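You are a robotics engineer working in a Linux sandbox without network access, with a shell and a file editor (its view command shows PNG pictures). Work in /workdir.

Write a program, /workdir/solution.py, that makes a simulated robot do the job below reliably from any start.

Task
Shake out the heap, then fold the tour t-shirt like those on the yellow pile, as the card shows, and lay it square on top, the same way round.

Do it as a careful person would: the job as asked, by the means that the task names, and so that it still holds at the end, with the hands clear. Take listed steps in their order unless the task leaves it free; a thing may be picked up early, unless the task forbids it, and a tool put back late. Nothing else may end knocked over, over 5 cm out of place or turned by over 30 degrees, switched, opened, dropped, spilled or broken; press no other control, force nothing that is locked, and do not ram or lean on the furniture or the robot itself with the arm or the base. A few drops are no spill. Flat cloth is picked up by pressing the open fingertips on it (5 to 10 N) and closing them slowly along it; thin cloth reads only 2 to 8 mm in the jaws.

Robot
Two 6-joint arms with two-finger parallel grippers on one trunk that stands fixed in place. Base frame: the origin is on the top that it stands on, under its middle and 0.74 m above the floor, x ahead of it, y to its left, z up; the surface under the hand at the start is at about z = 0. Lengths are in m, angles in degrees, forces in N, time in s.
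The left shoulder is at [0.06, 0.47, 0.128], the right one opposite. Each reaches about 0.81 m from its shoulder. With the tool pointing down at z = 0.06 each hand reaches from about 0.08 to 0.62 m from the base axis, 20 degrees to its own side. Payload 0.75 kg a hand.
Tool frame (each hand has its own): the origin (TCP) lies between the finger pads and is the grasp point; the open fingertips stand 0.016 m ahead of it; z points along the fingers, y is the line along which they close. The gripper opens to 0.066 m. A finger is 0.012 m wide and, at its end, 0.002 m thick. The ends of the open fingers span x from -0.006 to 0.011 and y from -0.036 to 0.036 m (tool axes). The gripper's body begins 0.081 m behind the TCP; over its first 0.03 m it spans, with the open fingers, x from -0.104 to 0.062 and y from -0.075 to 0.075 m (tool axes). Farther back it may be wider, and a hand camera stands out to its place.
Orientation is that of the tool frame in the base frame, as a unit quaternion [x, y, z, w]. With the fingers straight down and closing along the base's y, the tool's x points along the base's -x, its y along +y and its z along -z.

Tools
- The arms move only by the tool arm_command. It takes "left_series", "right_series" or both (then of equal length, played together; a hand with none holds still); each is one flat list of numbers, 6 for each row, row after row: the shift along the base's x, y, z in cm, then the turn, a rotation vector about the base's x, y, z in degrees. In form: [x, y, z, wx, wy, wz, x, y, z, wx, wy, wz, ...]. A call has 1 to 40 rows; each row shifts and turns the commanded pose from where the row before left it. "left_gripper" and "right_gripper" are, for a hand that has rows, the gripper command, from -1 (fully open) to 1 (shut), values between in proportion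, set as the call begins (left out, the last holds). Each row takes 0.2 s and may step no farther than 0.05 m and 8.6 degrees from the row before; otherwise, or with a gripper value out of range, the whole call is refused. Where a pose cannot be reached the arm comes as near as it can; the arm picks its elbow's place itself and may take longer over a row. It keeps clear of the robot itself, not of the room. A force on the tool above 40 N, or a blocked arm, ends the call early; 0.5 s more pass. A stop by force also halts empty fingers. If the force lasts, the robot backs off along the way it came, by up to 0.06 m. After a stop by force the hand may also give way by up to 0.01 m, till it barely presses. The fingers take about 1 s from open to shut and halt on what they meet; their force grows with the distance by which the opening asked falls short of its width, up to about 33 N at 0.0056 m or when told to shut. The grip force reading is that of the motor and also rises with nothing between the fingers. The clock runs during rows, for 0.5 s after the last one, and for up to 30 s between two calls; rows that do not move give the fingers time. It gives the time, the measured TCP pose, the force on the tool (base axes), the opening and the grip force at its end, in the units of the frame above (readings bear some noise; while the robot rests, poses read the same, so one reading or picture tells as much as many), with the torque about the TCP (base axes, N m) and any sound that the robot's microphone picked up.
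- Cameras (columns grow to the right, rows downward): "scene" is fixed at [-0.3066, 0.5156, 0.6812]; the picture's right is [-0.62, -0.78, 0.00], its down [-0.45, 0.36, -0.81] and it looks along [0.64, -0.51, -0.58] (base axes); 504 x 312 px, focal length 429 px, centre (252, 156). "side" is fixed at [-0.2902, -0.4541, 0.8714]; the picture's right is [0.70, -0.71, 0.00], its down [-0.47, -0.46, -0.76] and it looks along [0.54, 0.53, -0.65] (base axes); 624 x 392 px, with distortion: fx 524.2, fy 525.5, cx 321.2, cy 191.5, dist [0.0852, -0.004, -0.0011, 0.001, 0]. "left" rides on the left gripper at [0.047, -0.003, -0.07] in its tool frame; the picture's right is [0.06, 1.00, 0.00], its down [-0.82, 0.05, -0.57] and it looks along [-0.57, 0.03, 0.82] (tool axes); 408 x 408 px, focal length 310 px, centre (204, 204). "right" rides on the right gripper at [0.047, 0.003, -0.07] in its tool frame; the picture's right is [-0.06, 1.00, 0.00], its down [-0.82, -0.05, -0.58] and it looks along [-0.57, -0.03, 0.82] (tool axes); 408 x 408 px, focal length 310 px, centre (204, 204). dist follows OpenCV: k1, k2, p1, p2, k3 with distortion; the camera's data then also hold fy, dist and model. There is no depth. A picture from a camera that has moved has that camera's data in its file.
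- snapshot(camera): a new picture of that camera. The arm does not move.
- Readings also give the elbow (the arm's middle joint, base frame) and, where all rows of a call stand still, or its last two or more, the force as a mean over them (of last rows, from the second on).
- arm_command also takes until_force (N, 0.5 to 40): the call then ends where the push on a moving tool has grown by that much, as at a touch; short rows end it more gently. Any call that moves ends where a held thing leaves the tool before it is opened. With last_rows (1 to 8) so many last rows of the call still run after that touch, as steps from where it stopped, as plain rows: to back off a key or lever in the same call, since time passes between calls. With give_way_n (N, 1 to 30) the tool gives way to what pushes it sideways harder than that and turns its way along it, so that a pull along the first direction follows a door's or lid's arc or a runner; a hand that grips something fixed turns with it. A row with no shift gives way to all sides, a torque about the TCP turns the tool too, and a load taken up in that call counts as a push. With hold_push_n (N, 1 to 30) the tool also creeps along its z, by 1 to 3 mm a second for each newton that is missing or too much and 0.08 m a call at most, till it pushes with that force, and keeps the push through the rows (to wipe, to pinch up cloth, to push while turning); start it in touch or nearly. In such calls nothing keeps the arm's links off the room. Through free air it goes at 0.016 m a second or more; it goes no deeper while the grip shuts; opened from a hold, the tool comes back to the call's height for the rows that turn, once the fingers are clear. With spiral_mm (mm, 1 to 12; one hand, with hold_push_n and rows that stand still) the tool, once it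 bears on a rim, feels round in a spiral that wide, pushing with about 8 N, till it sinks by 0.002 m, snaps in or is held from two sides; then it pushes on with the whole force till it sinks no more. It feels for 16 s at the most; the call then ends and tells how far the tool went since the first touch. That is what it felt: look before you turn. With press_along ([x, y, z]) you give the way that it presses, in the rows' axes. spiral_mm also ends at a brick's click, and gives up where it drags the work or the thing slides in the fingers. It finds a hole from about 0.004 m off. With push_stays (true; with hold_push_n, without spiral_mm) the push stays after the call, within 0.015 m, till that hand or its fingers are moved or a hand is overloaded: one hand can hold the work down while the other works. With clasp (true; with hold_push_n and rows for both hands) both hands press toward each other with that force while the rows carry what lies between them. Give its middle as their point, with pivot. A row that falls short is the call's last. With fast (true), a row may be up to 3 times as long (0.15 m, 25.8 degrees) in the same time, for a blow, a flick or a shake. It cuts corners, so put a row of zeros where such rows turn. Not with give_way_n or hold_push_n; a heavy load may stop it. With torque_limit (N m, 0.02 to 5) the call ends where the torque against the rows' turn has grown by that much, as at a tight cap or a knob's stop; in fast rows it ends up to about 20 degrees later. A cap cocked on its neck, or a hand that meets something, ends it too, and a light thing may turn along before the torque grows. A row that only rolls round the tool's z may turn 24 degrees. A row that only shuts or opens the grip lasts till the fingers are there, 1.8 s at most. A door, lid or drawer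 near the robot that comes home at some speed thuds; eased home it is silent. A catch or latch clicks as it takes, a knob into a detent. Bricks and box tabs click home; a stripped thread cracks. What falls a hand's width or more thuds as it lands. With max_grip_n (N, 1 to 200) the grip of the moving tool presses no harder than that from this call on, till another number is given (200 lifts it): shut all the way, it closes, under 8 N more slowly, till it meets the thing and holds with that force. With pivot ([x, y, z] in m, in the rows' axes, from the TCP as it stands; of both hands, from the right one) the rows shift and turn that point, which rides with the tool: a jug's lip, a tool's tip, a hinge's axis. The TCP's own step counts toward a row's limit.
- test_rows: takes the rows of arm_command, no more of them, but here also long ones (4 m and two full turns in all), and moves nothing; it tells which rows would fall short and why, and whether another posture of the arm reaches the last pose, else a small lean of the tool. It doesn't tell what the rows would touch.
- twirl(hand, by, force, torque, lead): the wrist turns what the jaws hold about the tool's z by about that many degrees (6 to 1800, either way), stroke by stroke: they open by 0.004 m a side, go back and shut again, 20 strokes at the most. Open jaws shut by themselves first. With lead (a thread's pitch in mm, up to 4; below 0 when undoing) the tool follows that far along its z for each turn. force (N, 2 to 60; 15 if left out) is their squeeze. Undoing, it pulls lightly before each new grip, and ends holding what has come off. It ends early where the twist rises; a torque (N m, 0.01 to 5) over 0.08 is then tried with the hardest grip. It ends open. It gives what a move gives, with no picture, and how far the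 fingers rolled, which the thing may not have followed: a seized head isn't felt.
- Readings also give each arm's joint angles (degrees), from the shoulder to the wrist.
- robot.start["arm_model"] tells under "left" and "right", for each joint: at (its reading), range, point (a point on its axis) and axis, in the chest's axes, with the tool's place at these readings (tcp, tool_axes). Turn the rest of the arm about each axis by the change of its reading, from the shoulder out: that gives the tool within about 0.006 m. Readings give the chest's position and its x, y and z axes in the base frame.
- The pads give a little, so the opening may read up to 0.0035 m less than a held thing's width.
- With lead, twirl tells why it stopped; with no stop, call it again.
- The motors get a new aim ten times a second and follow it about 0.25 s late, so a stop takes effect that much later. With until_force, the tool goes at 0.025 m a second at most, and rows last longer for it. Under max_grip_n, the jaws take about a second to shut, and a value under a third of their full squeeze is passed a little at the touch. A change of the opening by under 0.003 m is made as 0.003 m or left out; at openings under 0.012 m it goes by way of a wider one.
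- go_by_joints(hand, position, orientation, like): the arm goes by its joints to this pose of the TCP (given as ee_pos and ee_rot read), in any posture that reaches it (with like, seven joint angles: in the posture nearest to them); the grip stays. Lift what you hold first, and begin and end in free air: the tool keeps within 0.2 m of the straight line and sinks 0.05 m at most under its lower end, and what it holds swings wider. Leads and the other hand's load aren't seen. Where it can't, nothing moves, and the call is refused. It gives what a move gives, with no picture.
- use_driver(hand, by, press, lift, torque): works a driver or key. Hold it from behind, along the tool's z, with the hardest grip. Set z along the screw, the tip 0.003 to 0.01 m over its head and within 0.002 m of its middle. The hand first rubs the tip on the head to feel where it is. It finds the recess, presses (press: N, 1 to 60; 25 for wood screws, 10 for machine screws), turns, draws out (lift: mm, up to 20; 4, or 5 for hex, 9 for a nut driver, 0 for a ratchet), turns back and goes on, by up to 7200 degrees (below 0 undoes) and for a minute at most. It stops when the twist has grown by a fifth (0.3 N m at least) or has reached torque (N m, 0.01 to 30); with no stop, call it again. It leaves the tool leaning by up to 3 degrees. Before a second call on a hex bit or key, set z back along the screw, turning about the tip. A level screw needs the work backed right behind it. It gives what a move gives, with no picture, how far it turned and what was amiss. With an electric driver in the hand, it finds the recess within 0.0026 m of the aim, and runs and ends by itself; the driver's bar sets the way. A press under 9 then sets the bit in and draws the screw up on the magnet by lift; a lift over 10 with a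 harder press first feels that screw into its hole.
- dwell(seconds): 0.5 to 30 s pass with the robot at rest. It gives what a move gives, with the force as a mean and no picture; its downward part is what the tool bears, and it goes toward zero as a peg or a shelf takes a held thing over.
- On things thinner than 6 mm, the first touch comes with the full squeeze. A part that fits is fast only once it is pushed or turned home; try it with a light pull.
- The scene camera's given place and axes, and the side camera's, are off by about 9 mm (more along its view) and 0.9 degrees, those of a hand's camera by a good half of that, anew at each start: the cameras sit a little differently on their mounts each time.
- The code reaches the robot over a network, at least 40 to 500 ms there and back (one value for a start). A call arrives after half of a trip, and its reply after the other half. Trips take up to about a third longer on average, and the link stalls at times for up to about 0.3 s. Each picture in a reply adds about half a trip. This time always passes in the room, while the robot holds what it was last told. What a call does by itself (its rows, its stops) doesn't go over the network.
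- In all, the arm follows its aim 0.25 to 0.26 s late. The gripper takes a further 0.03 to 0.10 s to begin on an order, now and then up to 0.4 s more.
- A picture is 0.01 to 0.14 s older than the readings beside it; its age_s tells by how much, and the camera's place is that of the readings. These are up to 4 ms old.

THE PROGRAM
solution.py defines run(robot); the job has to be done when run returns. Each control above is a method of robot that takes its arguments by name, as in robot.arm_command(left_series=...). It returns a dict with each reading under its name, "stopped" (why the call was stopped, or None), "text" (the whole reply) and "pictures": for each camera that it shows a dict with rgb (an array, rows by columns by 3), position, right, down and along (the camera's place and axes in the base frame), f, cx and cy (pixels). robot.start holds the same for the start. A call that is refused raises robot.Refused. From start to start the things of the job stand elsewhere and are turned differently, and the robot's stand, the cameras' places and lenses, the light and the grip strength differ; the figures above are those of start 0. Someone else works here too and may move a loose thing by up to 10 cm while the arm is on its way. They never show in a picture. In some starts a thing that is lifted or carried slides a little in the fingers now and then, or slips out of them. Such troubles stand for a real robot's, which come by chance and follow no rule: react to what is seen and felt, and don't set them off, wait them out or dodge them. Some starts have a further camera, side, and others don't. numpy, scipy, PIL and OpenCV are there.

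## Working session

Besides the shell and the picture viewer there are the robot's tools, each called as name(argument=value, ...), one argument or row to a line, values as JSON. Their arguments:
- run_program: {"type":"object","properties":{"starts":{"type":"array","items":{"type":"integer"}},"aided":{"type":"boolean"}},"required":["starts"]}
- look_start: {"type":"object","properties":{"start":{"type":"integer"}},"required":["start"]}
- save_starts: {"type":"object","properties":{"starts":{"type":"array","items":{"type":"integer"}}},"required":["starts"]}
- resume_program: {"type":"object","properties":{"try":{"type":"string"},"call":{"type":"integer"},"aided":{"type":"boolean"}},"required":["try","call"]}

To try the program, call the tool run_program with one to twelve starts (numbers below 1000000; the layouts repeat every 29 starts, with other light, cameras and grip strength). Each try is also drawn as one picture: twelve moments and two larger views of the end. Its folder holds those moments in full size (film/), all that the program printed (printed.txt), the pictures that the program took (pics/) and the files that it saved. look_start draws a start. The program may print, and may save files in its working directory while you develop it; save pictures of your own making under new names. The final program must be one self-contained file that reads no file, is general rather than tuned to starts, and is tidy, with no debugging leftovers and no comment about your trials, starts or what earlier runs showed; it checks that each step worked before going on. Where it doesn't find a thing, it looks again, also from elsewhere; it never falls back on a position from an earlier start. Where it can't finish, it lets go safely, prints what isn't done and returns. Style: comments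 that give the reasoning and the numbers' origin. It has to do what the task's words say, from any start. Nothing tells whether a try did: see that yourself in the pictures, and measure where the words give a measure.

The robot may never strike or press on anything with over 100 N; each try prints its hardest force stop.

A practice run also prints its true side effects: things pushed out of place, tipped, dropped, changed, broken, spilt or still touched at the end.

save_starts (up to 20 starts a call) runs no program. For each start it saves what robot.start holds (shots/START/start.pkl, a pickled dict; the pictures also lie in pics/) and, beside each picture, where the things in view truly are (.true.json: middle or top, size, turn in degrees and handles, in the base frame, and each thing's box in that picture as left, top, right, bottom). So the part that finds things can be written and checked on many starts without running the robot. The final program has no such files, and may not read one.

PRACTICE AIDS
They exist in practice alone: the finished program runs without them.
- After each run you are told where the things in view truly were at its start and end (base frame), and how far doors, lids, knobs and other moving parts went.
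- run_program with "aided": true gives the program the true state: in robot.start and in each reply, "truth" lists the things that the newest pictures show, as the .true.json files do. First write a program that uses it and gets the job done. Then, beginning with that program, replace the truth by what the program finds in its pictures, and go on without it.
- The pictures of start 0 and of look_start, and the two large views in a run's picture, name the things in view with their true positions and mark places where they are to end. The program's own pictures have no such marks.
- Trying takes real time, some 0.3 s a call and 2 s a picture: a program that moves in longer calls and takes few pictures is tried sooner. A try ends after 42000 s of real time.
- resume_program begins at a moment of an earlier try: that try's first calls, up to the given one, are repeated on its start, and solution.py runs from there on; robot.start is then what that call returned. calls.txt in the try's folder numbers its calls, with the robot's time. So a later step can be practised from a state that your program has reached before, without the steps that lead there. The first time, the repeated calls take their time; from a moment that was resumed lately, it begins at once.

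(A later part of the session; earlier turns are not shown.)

```bash
cd /workdir; cat src/70_job.py src/72_spread.py
```

```text
# --------------------------------------------------------------------- job

# Poses from which the two hand cameras together see all of the table between pile, card and edge.
LOOK = {"left": place((0.37, 0.31, 0.49), 38, -9, -162), "right": place((0.18, -0.04, 0.48), 48, 24, 148)}
LEFT_LOOK = place((0.22, 0.26, 0.55), 46, -18, -153)      # the most that the left one sees alone
PARK = {"left": place((0.35, 0.42, 0.3), roll=-90), "right": place((0.28, -0.33, 0.3), roll=90)}
# Views of the table with much lean and roll between them, which the calibration needs.
SURVEY = {"left": [place((0.3, 0.3, 0.25), -20), place((0.33, 0.1, 0.22), -10), place((0.33, 0.1, 0.22), roll=-80),
                   place((0.2, 0.2, 0.42), 30, 0, -165), place((0.45, 0.44, 0.42), 35, 0, -165), LOOK["left"]],
          "right": [place((0.3, -0.35, 0.25), -20), place((0.3, -0.2, 0.22), -10), place((0.3, -0.2, 0.22), roll=80),
                    place((0.33, -0.17, 0.42), 30, 0, 165), place((0.1, -0.22, 0.42), 30, 0, 165), LOOK["right"]]}
JOB_SECONDS = 300       # the job takes about so long, and is given three times as much


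class Job:
    """The robot's arms, eyes and hands, and what they have found on the table."""

    def __init__(self, robot):
        self.arms = Arms(robot)
        self.eyes, self.hands = Eyes(self.arms), Hands(self.arms)
        self.table = None
        self.undone = "the shirt is neither spread, folded nor on the pile"
        self.last_look = None, []       # the arms' reply at the last look, and its pictures

    def check_time(self, needed=0):
        if self.arms.reply["time_s"] + needed > 3 * JOB_SECONDS:
            raise TimeoutError("the time that was set for the job is up")

    def tour(self):
        """Pictures of the whole table by the hand cameras."""
        pictures = []
        for poses in zip(*SURVEY.values()):
            self.arms.go(dict(zip(HANDS, poses)), {h: FULL_OPENING for h in HANDS})
            pictures += self.eyes.snap(*HANDS)
        return pictures

    def survey(self):
        """Calibrate, and find the pile, the card and the free table."""
        pictures, fixed = self.tour(), self.eyes.snap(*self.eyes.fixed)
        calibration = Calibration(self.arms.calibration.errors)
        matches, miss = calibration.fit([calibration.correct(p) for p in pictures + fixed])
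        if matches < 200 or miss > CELL:
            raise Trouble("the cameras do not agree on the table")
        self.arms.calibration = calibration
        self.arms.update_poses()
        self.eyes.learn_wood(pictures + fixed)
        top = self.eyes.top(pictures)
        # The pile covers more of the table than the heap does, and shows its print.
        places = [GRID[mask].mean(axis=0) for mask in patches(top.yellow) if area(mask) > 0.015]
        table = Table(self.find_pile(places), top)
        if table.spare < -0.03:     # a sleeve's tip may curl up against something by that much
            raise Trouble("there is no room within both arms' reach to lay the shirt flat")
        if abs(wrap(table.pile.lie.way)) > 60:
            raise Trouble("the pile is so turned that the arms would have to cross over it")
        self.table, self.arms.room = table, table.room

    def find_pile(self, places):
        """Look at each place from two sides, and from two more if need be."""
        for xy in places:
            pictures = []
            for picture in self.views_of(xy):
                pictures.append(picture)
                try:
                    pile = Pile(self.eyes, pictures)
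                except Trouble:
                    continue
                if 0.8 * SHIRT_LENGTH < 2 * pile.length < 1.2 * SHIRT_LENGTH:
                    return pile
        raise Trouble("the pile is not found")

    def check_pile(self):
        """Whether the pile's own print shows; if that has moved, the pile is measured again."""
        old = self.table.pile
        pictures, label = self.print_near(old.lie.origin)
        if label is None or abs(label[2] - old.height) > 0.008:
            return False
        if length(label - old.label) > 0.01:
            pile = Pile(self.eyes, pictures)
            # Where the shirt touches the pile they look like one, and only the print's shift is known.
            if max(abs(pile.width - old.width), abs(pile.length - old.length)) > 0.01:
                pile.width, pile.length = old.width, old.length
                pile.lie = Lie(old.lie.origin + (label - old.label)[:2], old.lie.way)
            self.table = Table(pile, self.table.top)
            self.arms.room = self.table.room
        return True

    def print_near(self, xy):
        """Pictures of a place, and the middle of the print that they show there, or None."""
        pictures = []
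        for picture in self.views_of(xy):
            pictures.append(picture)
            label = Pile.find_label(self.eyes, pictures)
            if label is not None:
                break
        return pictures, label

    def beside_pile(self, pictures, z=0.003):
        """The largest piece of cloth that the pictures show beside the pile, or None; a scrap does not count."""
        top = self.eyes.top(pictures, z)
        found = patches(top.yellow & ~self.table.pile.mask(0.015))
        return Patch(found[0], top) if found and area(found[0]) > 0.002 else None

    def shirt_in(self, pictures, z=0.003):
        patch = self.beside_pile(pictures, z)
        if patch is None:
            raise Trouble("the shirt is not in sight")
        return patch

    def overview(self):
        """Let go and take pictures from above, unless nothing has moved since the last ones."""
        if self.last_look[0] is not self.arms.reply:
            self.hands.let_go()
            self.arms.go(LOOK, {h: FULL_OPENING for h in HANDS})
            self.last_look = self.arms.reply, self.eyes.snap(*HANDS)
        return self.last_look[1]

    def look(self, z=0.003):
        """The shirt, whose edges lie at about the height z, as seen from above or else from all round."""
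        return self.beside_pile(self.overview(), z) or self.shirt_in(self.tour(), z)

    def look_past_right_hand(self):
        """Let go with the left hand only, and look at the shirt with its camera."""
        self.hands.let_go(["left"])
        self.arms.go({"left": LEFT_LOOK}, {"left": FULL_OPENING})
        return self.shirt_in(self.eyes.snap("left", *self.eyes.fixed))

    def views_of(self, xy):
        """Pictures of a place on the pile by the right hand's camera, from one side after the other."""
        self.hands.let_go()
        for shift in ((0.08, 0.02), (-0.06, 0.0), (0.02, 0.08), (0.06, -0.06)):
            pose = viewing("right", at(xy + shift, 0.38), at(xy, 0.04), 160)
            self.arms.go({"left": PARK["left"], "right": pose}, {"right": FULL_OPENING})
            yield self.eyes.snap("right")[0]
# --------------------------------------------------------------- spreading

# Of each side of the shirt, the right hand takes the hem corner and the left hand the sleeve tip.
CORNER = {"right": HEM, "left": SLEEVE}
OUTWARD = {"right": toward(-45), "left": toward(13)}
CORNER_SLACK = {"right": 0.045, "left": 0.032}      # so far out of place, a corner is still drawn straight in folding
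# Laying down by two hands, row by row: the share of the way that is made, and the height as a share
# of the hanging length. The hands come straight down till the cloth's lower end lies on the table,
# and then go forward about as fast as they sink, so that it is neither dragged nor piled up.
LAYING = np.array([[0, 1.16], [0, 1.065], [0, 0.97], [0, 0.87], [0, 0.775], [0.083, 0.715], [0.167, 0.655],
                   [0.25, 0.59], [0.333, 0.53], [0.417, 0.47], [0.5, 0.41], [0.583, 0.355], [0.667, 0.305],
                   [0.75, 0.25], [0.833, 0.195], [0.917, 0.145], [1, 0.09], [1, 0.025]])
DIAGONAL = length(SLEEVE + HEM * (1, -1))       # from a sleeve's tip to the opposite hem corner: no line is longer
WHOLE_TRAIL = DIAGONAL - 2 * CORNER_GRIP - 0.036      # hems and cuffs curl, which takes some 3 cm off
CUFF_STEP, SHOULDER_STEP = 0.145, 0.097     # a free sleeve stands out steeply at its cuff, and slopes at its shoulder
SIDE_TILT = 0.075       # a sleeve sticks out farther than a hem corner, so its hand is this much higher
MOST_LAYS = 9           # a pleat that has outlasted so many is better shaken out from a single corner
TRAIL_VIEW = viewing("right", np.array([0.32, -0.14, 0.28]), np.array([0.33, 0.03, 0]), -35)


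def open_share(patch):
    return area(patch.mask) / cv2.contourArea(SHIRT.corners.astype(np.float32))


def cuff_faces_right(patch, frame):
    """Whether the cloth that reaches back from the hands' line falls off steeply to the right, and only there."""
    u, v = frame.local(patch.points).T
    reach = np.array([np.max(-u[abs(v - s) < 0.004], initial=0) for s in np.arange(-0.23, 0.201, 0.005)])
    # Steps are taken over 5 cm. The free sleeve lies 0.25 to 0.33 m back; steps nearer to the hands are pleats.
    steps = (reach[10:] - reach[:-10]) * (np.maximum(reach[10:], reach[:-10]) > 0.21)
    return steps.max() > CUFF_STEP and steps.min() > -SHOULDER_STEP


class Spread:
    """What is seen of the shirt: how its flat part lies, and how well its corners show."""

    def __init__(self, patch, guess=None):
        self.patch = patch
        self.lie = SHIRT.refined(guess, patch) if guess else SHIRT.fitted(patch, range(0, 360, 4))
        self.misses = SHIRT.misses(self.lie, patch)[0]
        self.matched = SHIRT.matched(self.lie, patch)
        # Doubled along any one line, the shirt still covers more than half of its area.
        self.recognised = open_share(patch) > 0.52
        inked = ~patch.top.yellow & patch.mask & (length(GRID - self.lie.place(PRINT)) < 0.07)
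        self.face_up = area(inked) > 0.002      # the disc covers 0.005 square metres
        self.due = {(h, side): self.lie.place(CORNER[h] * (side, 1)) for h in HANDS for side in (1, -1)}
        self.tips, self.showing = {}, {}
        for (hand, side), due in self.due.items():
            # A corner shows from 0 to 1, by how near its place and how square the tip is that stands for it.
            tip = patch.tip_toward(self.lie.axes @ (OUTWARD[hand] * (side, 1)), due, 0.09)
            self.tips[hand, side] = due if tip is None else tip
            self.showing[hand, side] = 0 if tip is None else np.exp(-(length(tip - due) / 0.06)**2) * patch.squareness(tip)

    def worth(self, side):
        """How well a side shows; a hem corner that is not the true one does more harm than such a sleeve tip."""
        return self.showing["right", side] * np.sqrt(self.showing["left", side])

    def miss_near(self, uv, within):
        """How far the cloth's edge is from the pattern's, on average round a place of the pattern."""
        return self.misses[length(SHIRT.points - uv) < within].mean()

    def roughness(self):
        """The worst fault, in units of what folding still smooths out: a pleat, a tucked collar or hem, a slack corner."""
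        # Its blurred rim makes a quite flat shirt look 4 % larger than the pattern.
        return max((1.04 - open_share(self.patch)) / 0.065,
                   self.miss_near((0, SHIRT_LENGTH), 0.13) / 0.013, self.miss_near((0, 0), 0.1) / 0.008,
                   *(length(self.tips[key] - due) / CORNER_SLACK[key[0]] if self.showing[key] else np.inf
                     for key, due in self.due.items()))

    def spot(self, hand, side, line=None):
        tip = self.tips[hand, side]
        return corner_spot(tip, self.patch.outward_at(tip), line)


class Spreader:
    """Gets the shirt from a heap to lying flat and face down.

    Whatever a hanging cloth is held by, a corner hangs lowest. So one hand finds the ends of a
    diagonal; laid down by these the shirt shows a whole side, and laid down by that it is flat.
    """

    def __init__(self, job):
        self.job, self.arms, self.hands = job, job.arms, job.hands
        self.laid = []      # where the hands were when they last laid the shirt down
        self.lays = 0           # by a side, since the shirt last hung from one hand
        self.before = []        # its roughness before each of those by the side that is held now
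        self.misses = 0         # pinches that missed in a row

    def free_x(self, y, gap):
        """How far ahead a thing may be at y if it is to keep this gap from the card."""
        xs = np.arange(0.36, 0.62, 0.005)
        blocked = sample(self.job.table.space, np.c_[xs, np.full(len(xs), y)]) < 0
        return (xs[blocked.argmax()] if blocked.any() else xs[-1]) - gap

    def trail(self, hanging):
        """Hang the shirt from the left hand, shake it and lay it toward +y; returns a spot at its loose end."""
        first = np.array([min(0.33, self.free_x(0, 0.16)), -0.05])
        way = np.array([0.03, hanging + 0.06])      # longer than the cloth, which draws it straight
        roll = np.clip(self.arms.pose["left"][5], -120, 0)
        move = self.arms.move().by(UP * 0.07, ["left"], CALM)
        move.to({"left": place(at(first, 0.605), 40, 0, roll), "right": PARK["right"]})
        for _ in range(2):
            move.by(-UP * 0.13, ["left"], rows=1).by(UP * 0.13, ["left"], rows=1)
        move.wait(2 * ROW).to({"left": place(at(first + 0.08 * way, hanging - 0.03), 30, 0, roll)})
        move.to({"left": place(at(first + 0.5 * way, hanging / 2), 0, 0, roll)})
        move.to({"left": at(first + 0.87 * way, 0.07), "right": TRAIL_VIEW})
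        move.to({"left": at(first + way, 0.035)}, CALM).run()
        self.hands.check("left")
        self.laid = [self.arms.pose["left"][:2]]
        cloth = self.job.shirt_in(self.job.eyes.snap("right"))
        tip = cloth.farthest_from(self.laid[0])
        return corner_spot(tip, cloth.outward_at(tip))

    def took(self, spots):
        """Pinch the spots if they are in reach."""
        if self.hands.plan(spots) is None:
            return False
        self.hands.pinch(spots)
        return True

    def shake_out(self, height):
        """Take the heap in the middle with wide open fingers; held there, it hangs some 0.4 m long."""
        heap = self.job.look()
        depth = distance_to(~heap.mask)[heap.mask]
        inner = heap.points[depth > depth.max() / 2]
        for xy in inner[np.argsort(length(inner - heap.centre))][::100]:
            if self.took({"left": Spot(xy - (FULL_OPENING / 2, 0), 0, FULL_OPENING, range(-30, 31, 15), height)}):
                return self.trail(0.42)
        raise Trouble("the heap is out of reach")

    def take_back(self):
        """Lift a badly laid shirt off the pile by the part that lies nearest to the left arm."""
        pile = self.job.table.pile
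        spots = [Spot(pile.lie.place((u, v)), pile.lie.way, 0.05, range(-90, 91, 15), pile.height + PRESS)
                 for u in (-0.05, 0, 0.05) for v in (0.04, 0, -0.04)]
        self.hands.let_go()
        for spot in sorted(spots, key=lambda s: length(s.inner - SHOULDER["left"][:2])):
            if self.took({"left": spot}):
                self.arms.move().by(UP * 0.35, ["left"], CALM).run()
                return self.trail(0.45)
        raise Trouble("the shirt on the pile is out of reach")

    def stretch(self, spot, least=WHOLE_TRAIL):
        """Go from one lowest corner to the next till the trail is a diagonal, and lay the shirt down by its ends."""
        self.job.check_time()
        self.lays, self.before = 0, []
        for tries_left in (2, 1, 0):
            self.hands.let_go()
            self.hands.pinch({"left": spot})
            spot = self.trail(DIAGONAL - CORNER_GRIP)
            if (length(spot.inner - self.laid[0]) > least or not tries_left) and self.took({"right": spot}):
                self.lay_by_ends()
                return self.go_on_from_ends()
            least = WHOLE_TRAIL

    def stretch_from_sleeve(self, spot):
        """From a sleeve the opposite hem corner hangs lowest, even if the sleeve's tip is folded in by 2 cm."""
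        self.stretch(spot, WHOLE_TRAIL - 0.02)

    def hang(self, span, depth, squared):
        """Hang the shirt, depth long, from both hands and shake it."""
        hands = self.hands
        high, line = np.array([0.32, 0.11 if squared else 0.15]), hands.held["left"] - hands.held["right"]
        move = self.arms.move().by(UP * 0.07, speed=CALM)
        move.to(hands.pair((high + hands.held["right"] + line / 2) / 2, 88 + wrap(heading(line) - 88) / 3,
                           min(span, length(line)), 0.6 * depth, squared=squared))
        move.to(hands.pair(high, 88, span, 1.14 * depth, squared=squared))
        for _ in range(2):
            move.by(-UP * 0.1, rows=1).by(UP * 0.1, rows=1)
        move.wait(3 * ROW).run()
        hands.check(*HANDS)

    def lay(self, span, depth, first, last, squared):
        """Lay the hanging shirt down; first and last are the middle between the hands and their line's heading."""
        move = self.arms.move()
        for k, (made, height) in enumerate(LAYING):
            turned = min(made * (2.5 - 1.5 * made), 1)      # the line is straight before much cloth is down
            x, y, way = np.add(first, np.subtract(last, first) * (made, made, turned))
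            tilt = SIDE_TILT * min(height, 1) * squared
            move.to(self.hands.pair(np.array([x, y]), way, span, height * depth, tilt, squared=squared), rows=1 if k else 5)
        move.run()
        self.hands.check(*HANDS)
        self.laid = [self.arms.pose[h][:2] for h in HANDS]

    def lay_by_ends(self):
        """Lay the shirt down toward the card by the ends of a diagonal."""
        held = self.hands.held
        span = min(length(held["left"] - held["right"]) + 0.015, DIAGONAL - 2 * CORNER_GRIP)
        last = np.array([min(0.42, self.free_x(-0.05, 0.085)), -0.05]) + span / 2 * toward(82)
        self.hang(span, 0.33, 0)
        self.lay(span, 0.33, (0.16, 0.14, 78), (*last, 82), 0)

    def go_on_from_ends(self):
        """Laid down by a diagonal, the shirt shows its free sleeve, whose cuff faces the hem corner that is held."""
        patch, (left, right) = self.job.look_past_right_hand(), self.laid
        frame = Lie((left + right) / 2, heading(left - right))
        if cuff_faces_right(patch, frame):
            # The right hand has the hem corner and keeps it; with the free sleeve, that makes a side.
            tip = patch.tip_toward(frame.axes @ toward(202))
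            spots = {"left": corner_spot(tip, patch.outward_at(tip), heading(tip - right)), "right": Spot(right, 0, 0, [])}
            if self.took({"left": bound_for(spots, self.side_ends())["left"]}):
                return self.lay_by_side(0.06)
        # The ends are the wrong way round, so the left hand takes over the right one's, which is a true corner.
        patch = self.job.look()
        tip = patch.tip_toward(-frame.axes[:, 1], patch.nearest_to(right), 0.06)
        spot = corner_spot(tip, patch.outward_at(tip))
        if self.hands.plan({"left": spot}):
            self.stretch_from_sleeve(spot)

    def side_ends(self):
        """Where the fingertips are when the shirt has been laid out by its far side."""
        return {h: self.job.table.layout.place(CORNER[h] - CORNER_GRIP * OUTWARD[h]) for h in HANDS}

    def side_spots(self, seen, side):
        line = heading(seen.tips["left", side] - seen.tips["right", side])
        return bound_for({h: seen.spot(h, side, line) for h in HANDS}, self.side_ends())

    def lay_by_side(self, slack):
        """Lay the shirt out by a side, drawing up to so much slack out of it."""
        ends, held = self.side_ends(), self.hands.held
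        line, depth = ends["left"] - ends["right"], SLEEVE[0] + HEM[0]
        span = min(length(held["left"] - held["right"]) + slack, length(line) + 0.006)
        self.lays += 1
        self.hang(span, depth, 1)
        self.lay(span, depth, (0.04, 0.12, 104), (*(ends["right"] + line / 2), heading(line)), 1)
        self.hands.let_go(sweep=at(0.03 * toward(-15), 0))

    def by_a_side(self, seen):
        """The side that is held ends as side 1, so the shirt turns over when it is held by side -1."""
        # That is wanted when the print is up. It also helps when two lays have gained
        # little, since a pleat at a corner is taken up again with each pinch of that corner.
        rough = min(seen.roughness(), 3)
        stuck = len(self.before) > 1 and rough > 0.8 * self.before[-2]
        wanted = -1 if seen.face_up or stuck else 1
        for side in sorted((1, -1), key=lambda s: -seen.worth(s) * ((3 if stuck else 1.7) if s == wanted else 1)):
            # The corners that have just been held are known to be true ones, however they look.
            least = 0.1 if side == 1 and self.lays else 0.3
            if self.lays < MOST_LAYS and seen.worth(side) > least and self.took(self.side_spots(seen, side)):
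                self.before = self.before + [rough] if side == 1 else []
                self.lay_by_side(0.03)
                return True
        return False

    def by_a_sleeve(self, seen):
        for side in sorted((1, -1), key=lambda s: -seen.showing["left", s]):
            spot = seen.spot("left", side)
            if seen.showing["left", side] > 0.4 and self.hands.plan({"left": spot}):
                self.stretch_from_sleeve(spot)
                return True
        return False

    def by_a_tip(self, patch):
        """What lies farthest from where the shirt was last held is a corner."""
        held = np.linspace(self.laid[0], self.laid[-1], 20)
        for tip in patch.edge[np.argsort(-cKDTree(held).query(patch.edge)[0])][:200:20]:
            spot = corner_spot(tip, patch.outward_at(tip))
            if self.hands.plan({"left": spot}):
                self.stretch(spot)
                return True
        return False

    def ready(self, seen):
        """Whether the shirt lies flat and face down where it can be folded; each further lay lowers the demand a little."""
        return (seen.roughness() < np.clip(0.76 + 0.08 * self.lays, 1, 1.3) and not seen.face_up
                and abs(wrap(seen.lie.way - self.job.table.layout.way)) < 15)

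    def step(self, seen):
        """One step toward flat, by the shortest way that what is seen allows and that has not just failed."""
        if seen.recognised and self.misses < 2 and (self.by_a_side(seen) or self.by_a_sleeve(seen)):
            return
        if not (self.laid and self.misses == 0 and self.by_a_tip(seen.patch)):
            # The heap is some 7 cm high and covers a sixth of the shirt's area; each pinch that misses goes deeper.
            heights = (0.05, 0.03, 0.012) if open_share(seen.patch) < 0.21 else (0.012, 0.004, 0.0)
            self.stretch(retried(self.shake_out, heights))

    def spread(self):
        """Go on till the shirt has been laid down ready for folding; returns how it lies."""
        while True:
            seen = Spread(self.job.look())
            if self.laid and self.ready(seen):
                self.laid, self.lays, self.before = [], 0, []
                return seen.lie
            self.job.check_time()
            try:
                self.step(seen)
                self.misses = 0
            except Missed:
                self.misses += 1
```

```bash
cd /workdir; cat src/74_fold.py src/76_stack.py src/78_run.py src/50_table.py
```

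```text
# ----------------------------------------------------------------- folding

TAPER = 0.020       # each side is folded in this much more at the hem, where a narrow flap would spring back
SIDE_LOOP = {"right": -0.005, "left": 0.01}   # cloth that a fold's rounding takes up
STRIP_EDGE, BUNDLE_EDGE = 0.005, 0.01       # the heights at which the folded edges are seen
FOLD_LEAN = 45      # fingers that point back lay the cloth that they hold down forward
HEM_SHORT = 0.035   # the hem is laid this far below the collar, which leaves the shoulders bare for the next pinch
HEM_GRIP, HEM_END = 0.026, 0.022        # how far inside the hem it is pinched, and how high it is let go
FOLD_ROOM = 0.018   # carrying the hem over draws the fold this much toward the collar
COLLAR_Y = 0.10     # the right hand can pinch the bundle upright up to here
DRAG_HEIGHT, DRAG_LOSS = 0.2, 0.074     # dragged from so high, the sagging strip spans so much less than its length
WIDTH_SLACK = 0.018     # the card's limit for the size


class Folder:
    """Folds the flat shirt as the card shows: the sides with the sleeves in, then the hem to the collar."""

    def __init__(self, job):
        self.job, self.arms, self.hands = job, job.arms, job.hands
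        self.half = job.table.pile.width / 2 + 0.0025      # the pile's lower shirts stand out a little under the top one

    def half_at(self, v):
        """Half the width that the strip is to have so far from the hem."""
        return self.half - TAPER * (1 - v / 0.455)

    def fold_side(self, guess, side):
        """Take hem corner and sleeve tip, draw them out, and carry them in an arc to their mirror images in the fold."""
        hands, seen = self.hands, Spread(self.job.look(), guess)
        lie = seen.lie
        if min(seen.showing[h, side] for h in HANDS) < 0.2:
            raise Trouble("a corner of the shirt does not show")
        hands.pinch({h: seen.spot(h, side, lie.way) for h in HANDS})
        first, ways, normal = {}, {}, unit((0.455, -TAPER))
        for hand in HANDS:
            # The tip that is seen lies 5 mm inside the pattern's, as the cloth's corners are rounded.
            # One that lies farther in may be slack or tucked under, so it is drawn out part of the way.
            due = 0.6 * (CORNER[hand] - 0.005 * OUTWARD[hand]) + 0.4 * lie.local(seen.tips[hand, side]) * (side, 1)
            first[hand] = hands.held[hand] + lie.place(due * (side, 1)) - seen.tips[hand, side]
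            inner = due - CORNER_GRIP * OUTWARD[hand]
            mirrored = inner - normal * (2 * (inner - (self.half_at(0), 0)) @ normal - SIDE_LOOP[hand])
            ways[hand] = lie.place(mirrored * (side, 1)) - first[hand]
        move = self.arms.move()
        for angle in np.linspace(0, np.pi, 10):
            # A half circle would be 0.5 of the way high; a lower arc leaves slack, so the body is not dragged.
            made = (1 - np.cos(angle)) / 2
            move.to({h: hands.carrying(h, first[h] + made * way, 0.012 + 0.004 * made + 0.36 * length(way) * np.sin(angle),
                                       -2 * made * hands.skew(h, lie.way), -unit(way) * FOLD_LEAN * made)
                     for h, way in ways.items()}, rows=1 if angle else 2)
        move.run()
        hands.check(*HANDS)
        return lie

    def fold_sides(self, lie):
        """The near side goes first: drawing it out takes up what slack the laying has left."""
        near = retried(lambda _: self.fold_side(lie, -1))
        seen = Spread(self.job.look(), near)
        u, v = seen.lie.local(seen.patch.points).T
        if any(abs(np.min(u[abs(v - at_v) < 0.04], initial=0) + self.half_at(at_v)) > 0.04 for at_v in (0.1, 0.25, 0.4)):
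            raise Trouble("the first side is not folded along its line")
        return retried(lambda _: self.fold_side(seen.lie, 1))

    def strip(self, way):
        """The shirt with both sides in; its upper half will show, and its lower half has to fit under that."""
        strip = Oblong(self.job.look(STRIP_EDGE), way)
        spare = 2 * self.half - strip.widths
        if (abs(strip.length - SHIRT_LENGTH) > 0.025 or spare.min() < -WIDTH_SLACK
                or spare[5:].min() > WIDTH_SLACK or spare[5:].max() > 2.5 * WIDTH_SLACK):
            raise Trouble("the sides are not folded to the pile's width")
        return strip

    def collar_goal(self, lie):
        """Where along the strip the collar is to be drawn: toward the right arm, as far as the pile allows."""
        table = self.job.table
        v = SHIRT_LENGTH - (lie.place((0, SHIRT_LENGTH))[1] - COLLAR_Y) / lie.axes[1, 1]
        across = np.linspace(-self.half, self.half, 9)
        while v < SHIRT_LENGTH / 2 and sample(table.space, lie.place(
                np.c_[across, np.full(9, v - (SHIRT_LENGTH + HEM_SHORT) / 2 + FOLD_ROOM)])).min() < 0:
            v += 0.005
        return v

    def collar_found(self, strip, guess):
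        """The middle of the strip's collar end after it has been dragged, as the fixed cameras see it."""
        edge = strip.lie.local(strip.patch.edge) - (0, strip.length)
        end = Outline(edge[edge[:, 1] > -0.08][::2], (strip.patch.normals @ strip.lie.axes)[edge[:, 1] > -0.08][::2])
        patch = self.job.shirt_in(self.job.eyes.snap(*self.job.eyes.fixed), STRIP_EDGE + 0.002)
        found = end.refined(guess, patch)
        return found.origin if end.agreement(found, patch).mean() > 0.2 else guess.origin

    def fold_hem(self, way):
        """Draw the strip back by its hem till the right hand can reach the collar, then fold it in half."""
        hands, strip = self.hands, self.strip(way)
        lie, across = strip.lie, strip.widths[0] / 2 - 0.026
        spots = {h: edge_spot(lie.place((side * across, strip.ends_at(side * across)[0])), lie.way + 180, HEM_GRIP, 0.002)
                 for h, side in zip(HANDS, (-1, 1))}
        hands.pinch(spots)

        def pair(v, z, leans=(0.0, 0.0)):
            return hands.pair(lie.place((0, v)), lie.way + 90, 2 * across, z, leans=leans)

        top = self.collar_goal(lie)
        back = top - (strip.length - HEM_GRIP) + DRAG_LOSS
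        move = self.arms.move().to(pair(0.01, 0.06), CALM).to(pair(0.3 * back, 0.85 * DRAG_HEIGHT), CALM)
        move.to(pair(back, DRAG_HEIGHT), CALM).run()
        hands.check(*HANDS)
        # The dragged strip lies along the line from the hands to the collar, where v begins from now on.
        collar = self.collar_found(strip, Lie(lie.place((0, top)), lie.way))
        lie = Lie(collar, heading(collar - lie.place((0, back))))
        fold, last = -strip.length / 2, -HEM_SHORT - HEM_GRIP
        leans = np.array([backward_lean(h, at(lie.place((side * across, last)), HEM_END), lie.way, FOLD_LEAN)
                          for h, side in zip(HANDS, (-1, 1))])
        move = self.arms.move().to(pair(fold, 0.185), CALM)
        for angle in np.linspace(0, np.pi / 2, 8)[1:]:
            # The powers flatten the quarter circle, which leaves slack, so the fold is not dragged.
            move.to(pair(fold + (last - fold) * np.sin(angle)**1.3, HEM_END + (0.185 - HEM_END) * np.cos(angle)**1.3,
                         leans * np.sin(angle)), rows=1)
        move.run()
        hands.check(*HANDS)
        hands.let_go(sweep=at(0.03 * lie.axes[:, 1], 0))
        return lie.way
# ---------------------------------------------------------------- stacking

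BUNDLE_U = 0.058        # the bundle is held beside the collar, so far from its middle line
HEM_DEPTHS = (0.033, 0.042, 0.026)      # how much of the hem the pinch takes, try by try
BOTH_HALVES = 0.005     # the jaws read up to 4.5 mm on one half of the bundle, and 6 mm or more on both
SHRINK = 0.018          # carrying and laying shorten the bundle by so much
SIZE_SLACK = 0.022      # the task allows 2.5 cm, and an outline is seen to about 3 mm
STACK_END = 0.026       # the fingertips let go so high over the pile, at the middle of the bundle's thickness
TAUT = 0.004            # hands that lean together sag together, so they are sent this much farther apart
# Over the pile the fingers lean toward each other: 20 degrees or more, and the left ones up to 45 to reach so far.
# Cloth that was pinched less slanted than that is twisted toward the middle, which bunches the collar.
SLANT = {"left": -48, "right": 32}


class Stacker:
    """Lays the folded shirt on the pile, and checks how it lies there."""

    def __init__(self, job):
        self.job, self.arms, self.hands = job, job.arms, job.hands
        self.lifted = False     # whether the shirt has been on its way to the pile

    def lift(self, lie, size, grip):
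        """Pinch both halves at the collar end, size from the fold; returns the move that lifts them."""
        hands, pile, hanging = self.hands, self.job.table.pile, size - grip
        opening = np.clip(grip - 0.012, 0.04, FULL_OPENING)
        spots = {h: Step(lie.place((side * BUNDLE_U, hanging)), lie.way, opening, SLANT[h])
                 for h, side in zip(HANDS, (1, -1))}
        hands.pinch(bound_for(spots, {h: pile.lie.place((side * BUNDLE_U, 0.07)) for h, side in zip(HANDS, (-1, 1))}))
        if min(map(self.arms.width, HANDS)) < BOTH_HALVES:
            raise Missed("a hand has only one half of the bundle")
        self.lifted = True
        move = self.arms.move()
        # Going back toward the fold while rising peels the bundle off without dragging it.
        for share, z in ((1.0, 0.05), (0.7, 0.7 * hanging), (0.35, hanging + 0.09)):
            move.to(hands.pair(lie.place((0, share * hanging)), lie.way - 90, 2 * BUNDLE_U, z), CALM)
        return move

    def over_pile(self, v, z, lean=FOLD_LEAN, sags=(0.0, 0.0)):
        pile = self.job.table.pile
        return self.hands.pair(pile.lie.place((0, v)), pile.lie.way + 90, 2 * BUNDLE_U + TAUT,
                               pile.height + z + np.mean(sags), sags[0] - sags[1], -lean * pile.lie.axes[:, 1], least_apart=20)

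    def lay(self, move, hanging):
        """Set the hanging bundle down fold first and go on toward the pile's collar, which brings the print up."""
        # The fold's rounding ends 8 mm beyond the length that hung. Setting it
        # down a little too far back leaves the last bit to be drawn straight.
        fold = 0.008 - self.job.table.pile.length / 2
        first, last = fold - 0.013, fold + hanging
        move.to(self.over_pile(0.08, hanging + 0.06, 0), CALM).to(self.over_pile(first, hanging + 0.04), CALM).run()
        self.hands.check(*HANDS)
        # From hands that are not level the bundle would hang askew.
        sags = [self.arms.sag(h) for h in HANDS]
        move = self.arms.move().to(self.over_pile(first, hanging + 0.04, sags=sags), rows=1).wait(2 * ROW)
        move.to(self.over_pile(first, hanging - 0.015, sags=sags), rows=2)
        for made in np.linspace(0, 1, 9)[1:]:
            z = STACK_END + (hanging - 0.015 - STACK_END) * (1 - made)**0.9
            move.to(self.over_pile(first + made * (last - first), z, sags=sags), rows=1)
        move.run()
        self.hands.check(*HANDS)
        self.hands.let_go()

    def carry(self, way, depth):
        """Take the bundle from the table to the pile."""
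        bundle, pile = Oblong(self.job.look(BUNDLE_EDGE), way), self.job.table.pile
        size = np.mean([bundle.ends_at(side * BUNDLE_U)[1] for side in (1, -1)])
        if max(abs(size - SHRINK - pile.length), abs(bundle.widths.max() - pile.width)) > SIZE_SLACK:
            raise Trouble("the folded shirt is not of the pile's size")
        self.job.check_pile()
        # The hem's place follows from the bundle's length; the fold's rounding takes up 1 cm.
        grip = np.clip(2 * size - SHIRT_LENGTH + 0.01, 0.015, 0.06) + depth
        self.lay(self.lift(bundle.lie, size, grip), size - grip)

    def misses(self):
        """How far the print is from that of the pile, how much higher, and how far each side stands out."""
        pile = self.job.table.pile
        pictures, label = self.job.print_near(pile.lie.origin)
        if label is None:
            raise Trouble("the print does not show on top")
        uv = pile.lie.local(self.job.eyes.top(pictures, (label[2] + pile.height) / 2).cloth_at(label).points)
        offset = pile.lie.local(label[:2]) - (0, pile.length / 2 - SHIRT_LENGTH + PRINT[1])
        return offset, label[2] - pile.height, np.r_[-uv.min(axis=0), uv.max(axis=0)] - np.tile((pile.width / 2, pile.length / 2), 2)

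    def stack(self, way):
        retried(lambda depth: self.carry(way, depth), HEM_DEPTHS)
        self.job.undone = "the shirt is not square on the pile"
        offset, thickness, out = self.misses()
        if max(abs(offset).max(), out.max()) > SIZE_SLACK or thickness > 0.05:
            raise Trouble("the shirt does not lie square on the pile")
# -------------------------------------------------------------- all in turn

MOST_FAILURES = 8


def attempt(job, spreader, stacker, again):
    """Spread, fold and stack the shirt, from wherever it lies."""
    job.hands.put_down()
    job.check_time()
    if job.table is None:
        job.survey()
    # After a failure the shirt may lie on the pile and hide its print.
    elif again and not job.check_pile() and (stacker.lifted or not job.beside_pile(job.overview())):
        job.check_time(JOB_SECONDS)
        stacker.lifted = False
        job.undone = "the shirt is neither spread, folded nor on the pile"
        spreader.stretch(retried(lambda _: spreader.take_back()))
    stacker.lifted = False
    lie, folder = spreader.spread(), Folder(job)
    job.undone = "the shirt is neither folded nor on the pile"
    way = folder.fold_sides(lie).way
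    way = retried(lambda _: folder.fold_hem(way))
    job.undone = "the shirt is not on the pile"
    stacker.stack(way)


def run(robot):
    job = Job(robot)
    spreader, stacker, reason = Spreader(job), Stacker(job), None
    for failures in range(MOST_FAILURES):
        try:
            attempt(job, spreader, stacker, failures > 0)
            reason = None
            break
        except TimeoutError as error:
            reason = error
            break
        # The last three come of outlines that make no sense; the next attempt begins with a new look.
        except (Trouble, robot.Refused, ValueError, IndexError, cv2.error) as error:
            reason = error
    job.hands.put_down()
    job.arms.go(PARK)
    if reason:
        print(f"Not done: {job.undone} ({reason}).")
# ---------------------------------------------------------- shirt and table

# The flat shirt in metres, as measured from above: u across from the middle, v up from the hem.
HEM, SLEEVE, SEAM = np.array([0.168, 0.0]), np.array([0.271, 0.365]), np.array([0.165, 0.437])
SHIRT_LENGTH = 0.472
COLLAR = [(0.063, SHIRT_LENGTH), (0.025, 0.459)]
SHIRT = Shape([HEM, (0.168, 0.285), (0.218, 0.272), SLEEVE, SEAM, *COLLAR])
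PRINT = np.array([0.0, 0.318])


class Pile:
    """The folded shirts: how the top one lies (v toward its collar), its size and its height."""

    def __init__(self, eyes, pictures):
        self.label = self.find_label(eyes, pictures)
        if self.label is None:
            raise Trouble("the pile's print is not seen")
        self.height = self.label[2]
        patch = eyes.top(pictures, self.height).cloth_at(self.label)
        centre, sides, angle = cv2.minAreaRect(patch.outline.astype(np.float32))
        # The print sits toward the fold, away from the collar.
        quarter = max(range(4), key=lambda k: toward(angle + 90 * k) @ (centre - self.label[:2]))
        self.length, self.width = sides[quarter % 2], sides[1 - quarter % 2]
        # The corners are rounded, so the sides lie some 3 mm inside the rectangle round them.
        u, v = self.width / 2 - 0.004, self.length / 2 - 0.003
        self.lie = Shape([(u, -v), (u, v)]).refined(Lie(centre, angle + 90 * quarter), patch)

    @staticmethod
    def find_label(eyes, pictures):
        """The point, 1.5 to 12 cm above the table, at which most sight lines to a print meet, or None."""
        lines = [(p.pos, unit(p.rays(pixel))) for p in pictures for pixel in eyes.prints(p, 0.04)]
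        origins, rays = np.reshape(lines, (-1, 2, 3)).transpose(1, 0, 2)
        across = np.eye(3) - rays[:, :, None] * rays[:, None]

        def meeting(used):
            return np.linalg.solve(across[used].sum(axis=0), np.einsum("kij,kj->i", across[used], origins[used]))

        points = [meeting([i, j]) for i in range(len(rays)) for j in range(i) if rays[i] @ rays[j] < 0.98]
        groups = [length(np.einsum("kij,kj->ki", across, p - origins)) < 0.005 for p in points if 0.015 < p[2] < 0.12]
        return meeting(max(groups, key=sum)) if max(map(sum, groups), default=0) > 1 else None

    def mask(self, margin):
        return polygon(self.lie.place(np.array([[1, 1], [1, -1], [-1, -1], [-1, 1]])
                                      * (self.width / 2 + margin, self.length / 2 + margin)))


class Table:
    """Where the table is free, and the place on it at which the shirt can lie flat."""

    def __init__(self, pile, top):
        self.pile, self.top = pile, top
        free = top.seen.copy()
        for mask in patches(top.yellow):
            free |= mask
        free = shrink(grow(free, 6), 4) & ~pile.mask(0.006)
        self.space = distance_to(~free) - distance_to(free)
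        # What hides the wood beyond the work area is the card, which leans back by 20 degrees.
        card = ~free & ~pile.mask(0.02) & (GRID[..., 0] > 0.4) & (abs(GRID[..., 1]) < 0.4)
        foot = GRID[::4, ::4][card[::4, ::4]]
        self.room = Room([at(p + (0.34 * z, 0), z) for z in np.arange(0, 0.28, 0.018) for p in foot]
                         + [at(p, pile.height) for p in GRID[::4, ::4][pile.mask(0)[::4, ::4]]])
        self.spare, self.layout = self.find_layout()

    def find_layout(self):
        """The room to spare round the flat shirt, and its place.

        The hem goes toward the right arm, which has to reach its corners, the sleeves to the left arm.
        """
        cloth = np.vstack([SHIRT.points[::2], np.mgrid[-0.1:0.11:0.05, 0.05:0.41:0.05].reshape(2, -1).T])
        origins = np.mgrid[0.16:0.36:0.005, -0.12:0.1:0.005].reshape(2, -1).T
        found = []
        for way in range(74, 107, 4):
            points = origins[:, None] + Lie((0, 0), way).place(cloth)
            spare = sample(self.space, points).min(axis=1)
            # Within 14 cm of its own shoulder the left hand could not take the near sleeve.
            sleeves = origins + Lie((0, 0), way).place(SLEEVE * (-1, 1))
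            spare = np.minimum(spare, length(sleeves - SHOULDER["left"][:2]) - 0.14)
            worth = np.minimum(spare, 0.025) + 0.2 * np.minimum(spare, 0.05) - 0.1 * origins[:, 1] - abs(way - 92) / 3000
            found.append((worth.max(), spare[worth.argmax()], Lie(origins[worth.argmax()], way)))
        return max(found, key=lambda f: f[0])[1:]
```

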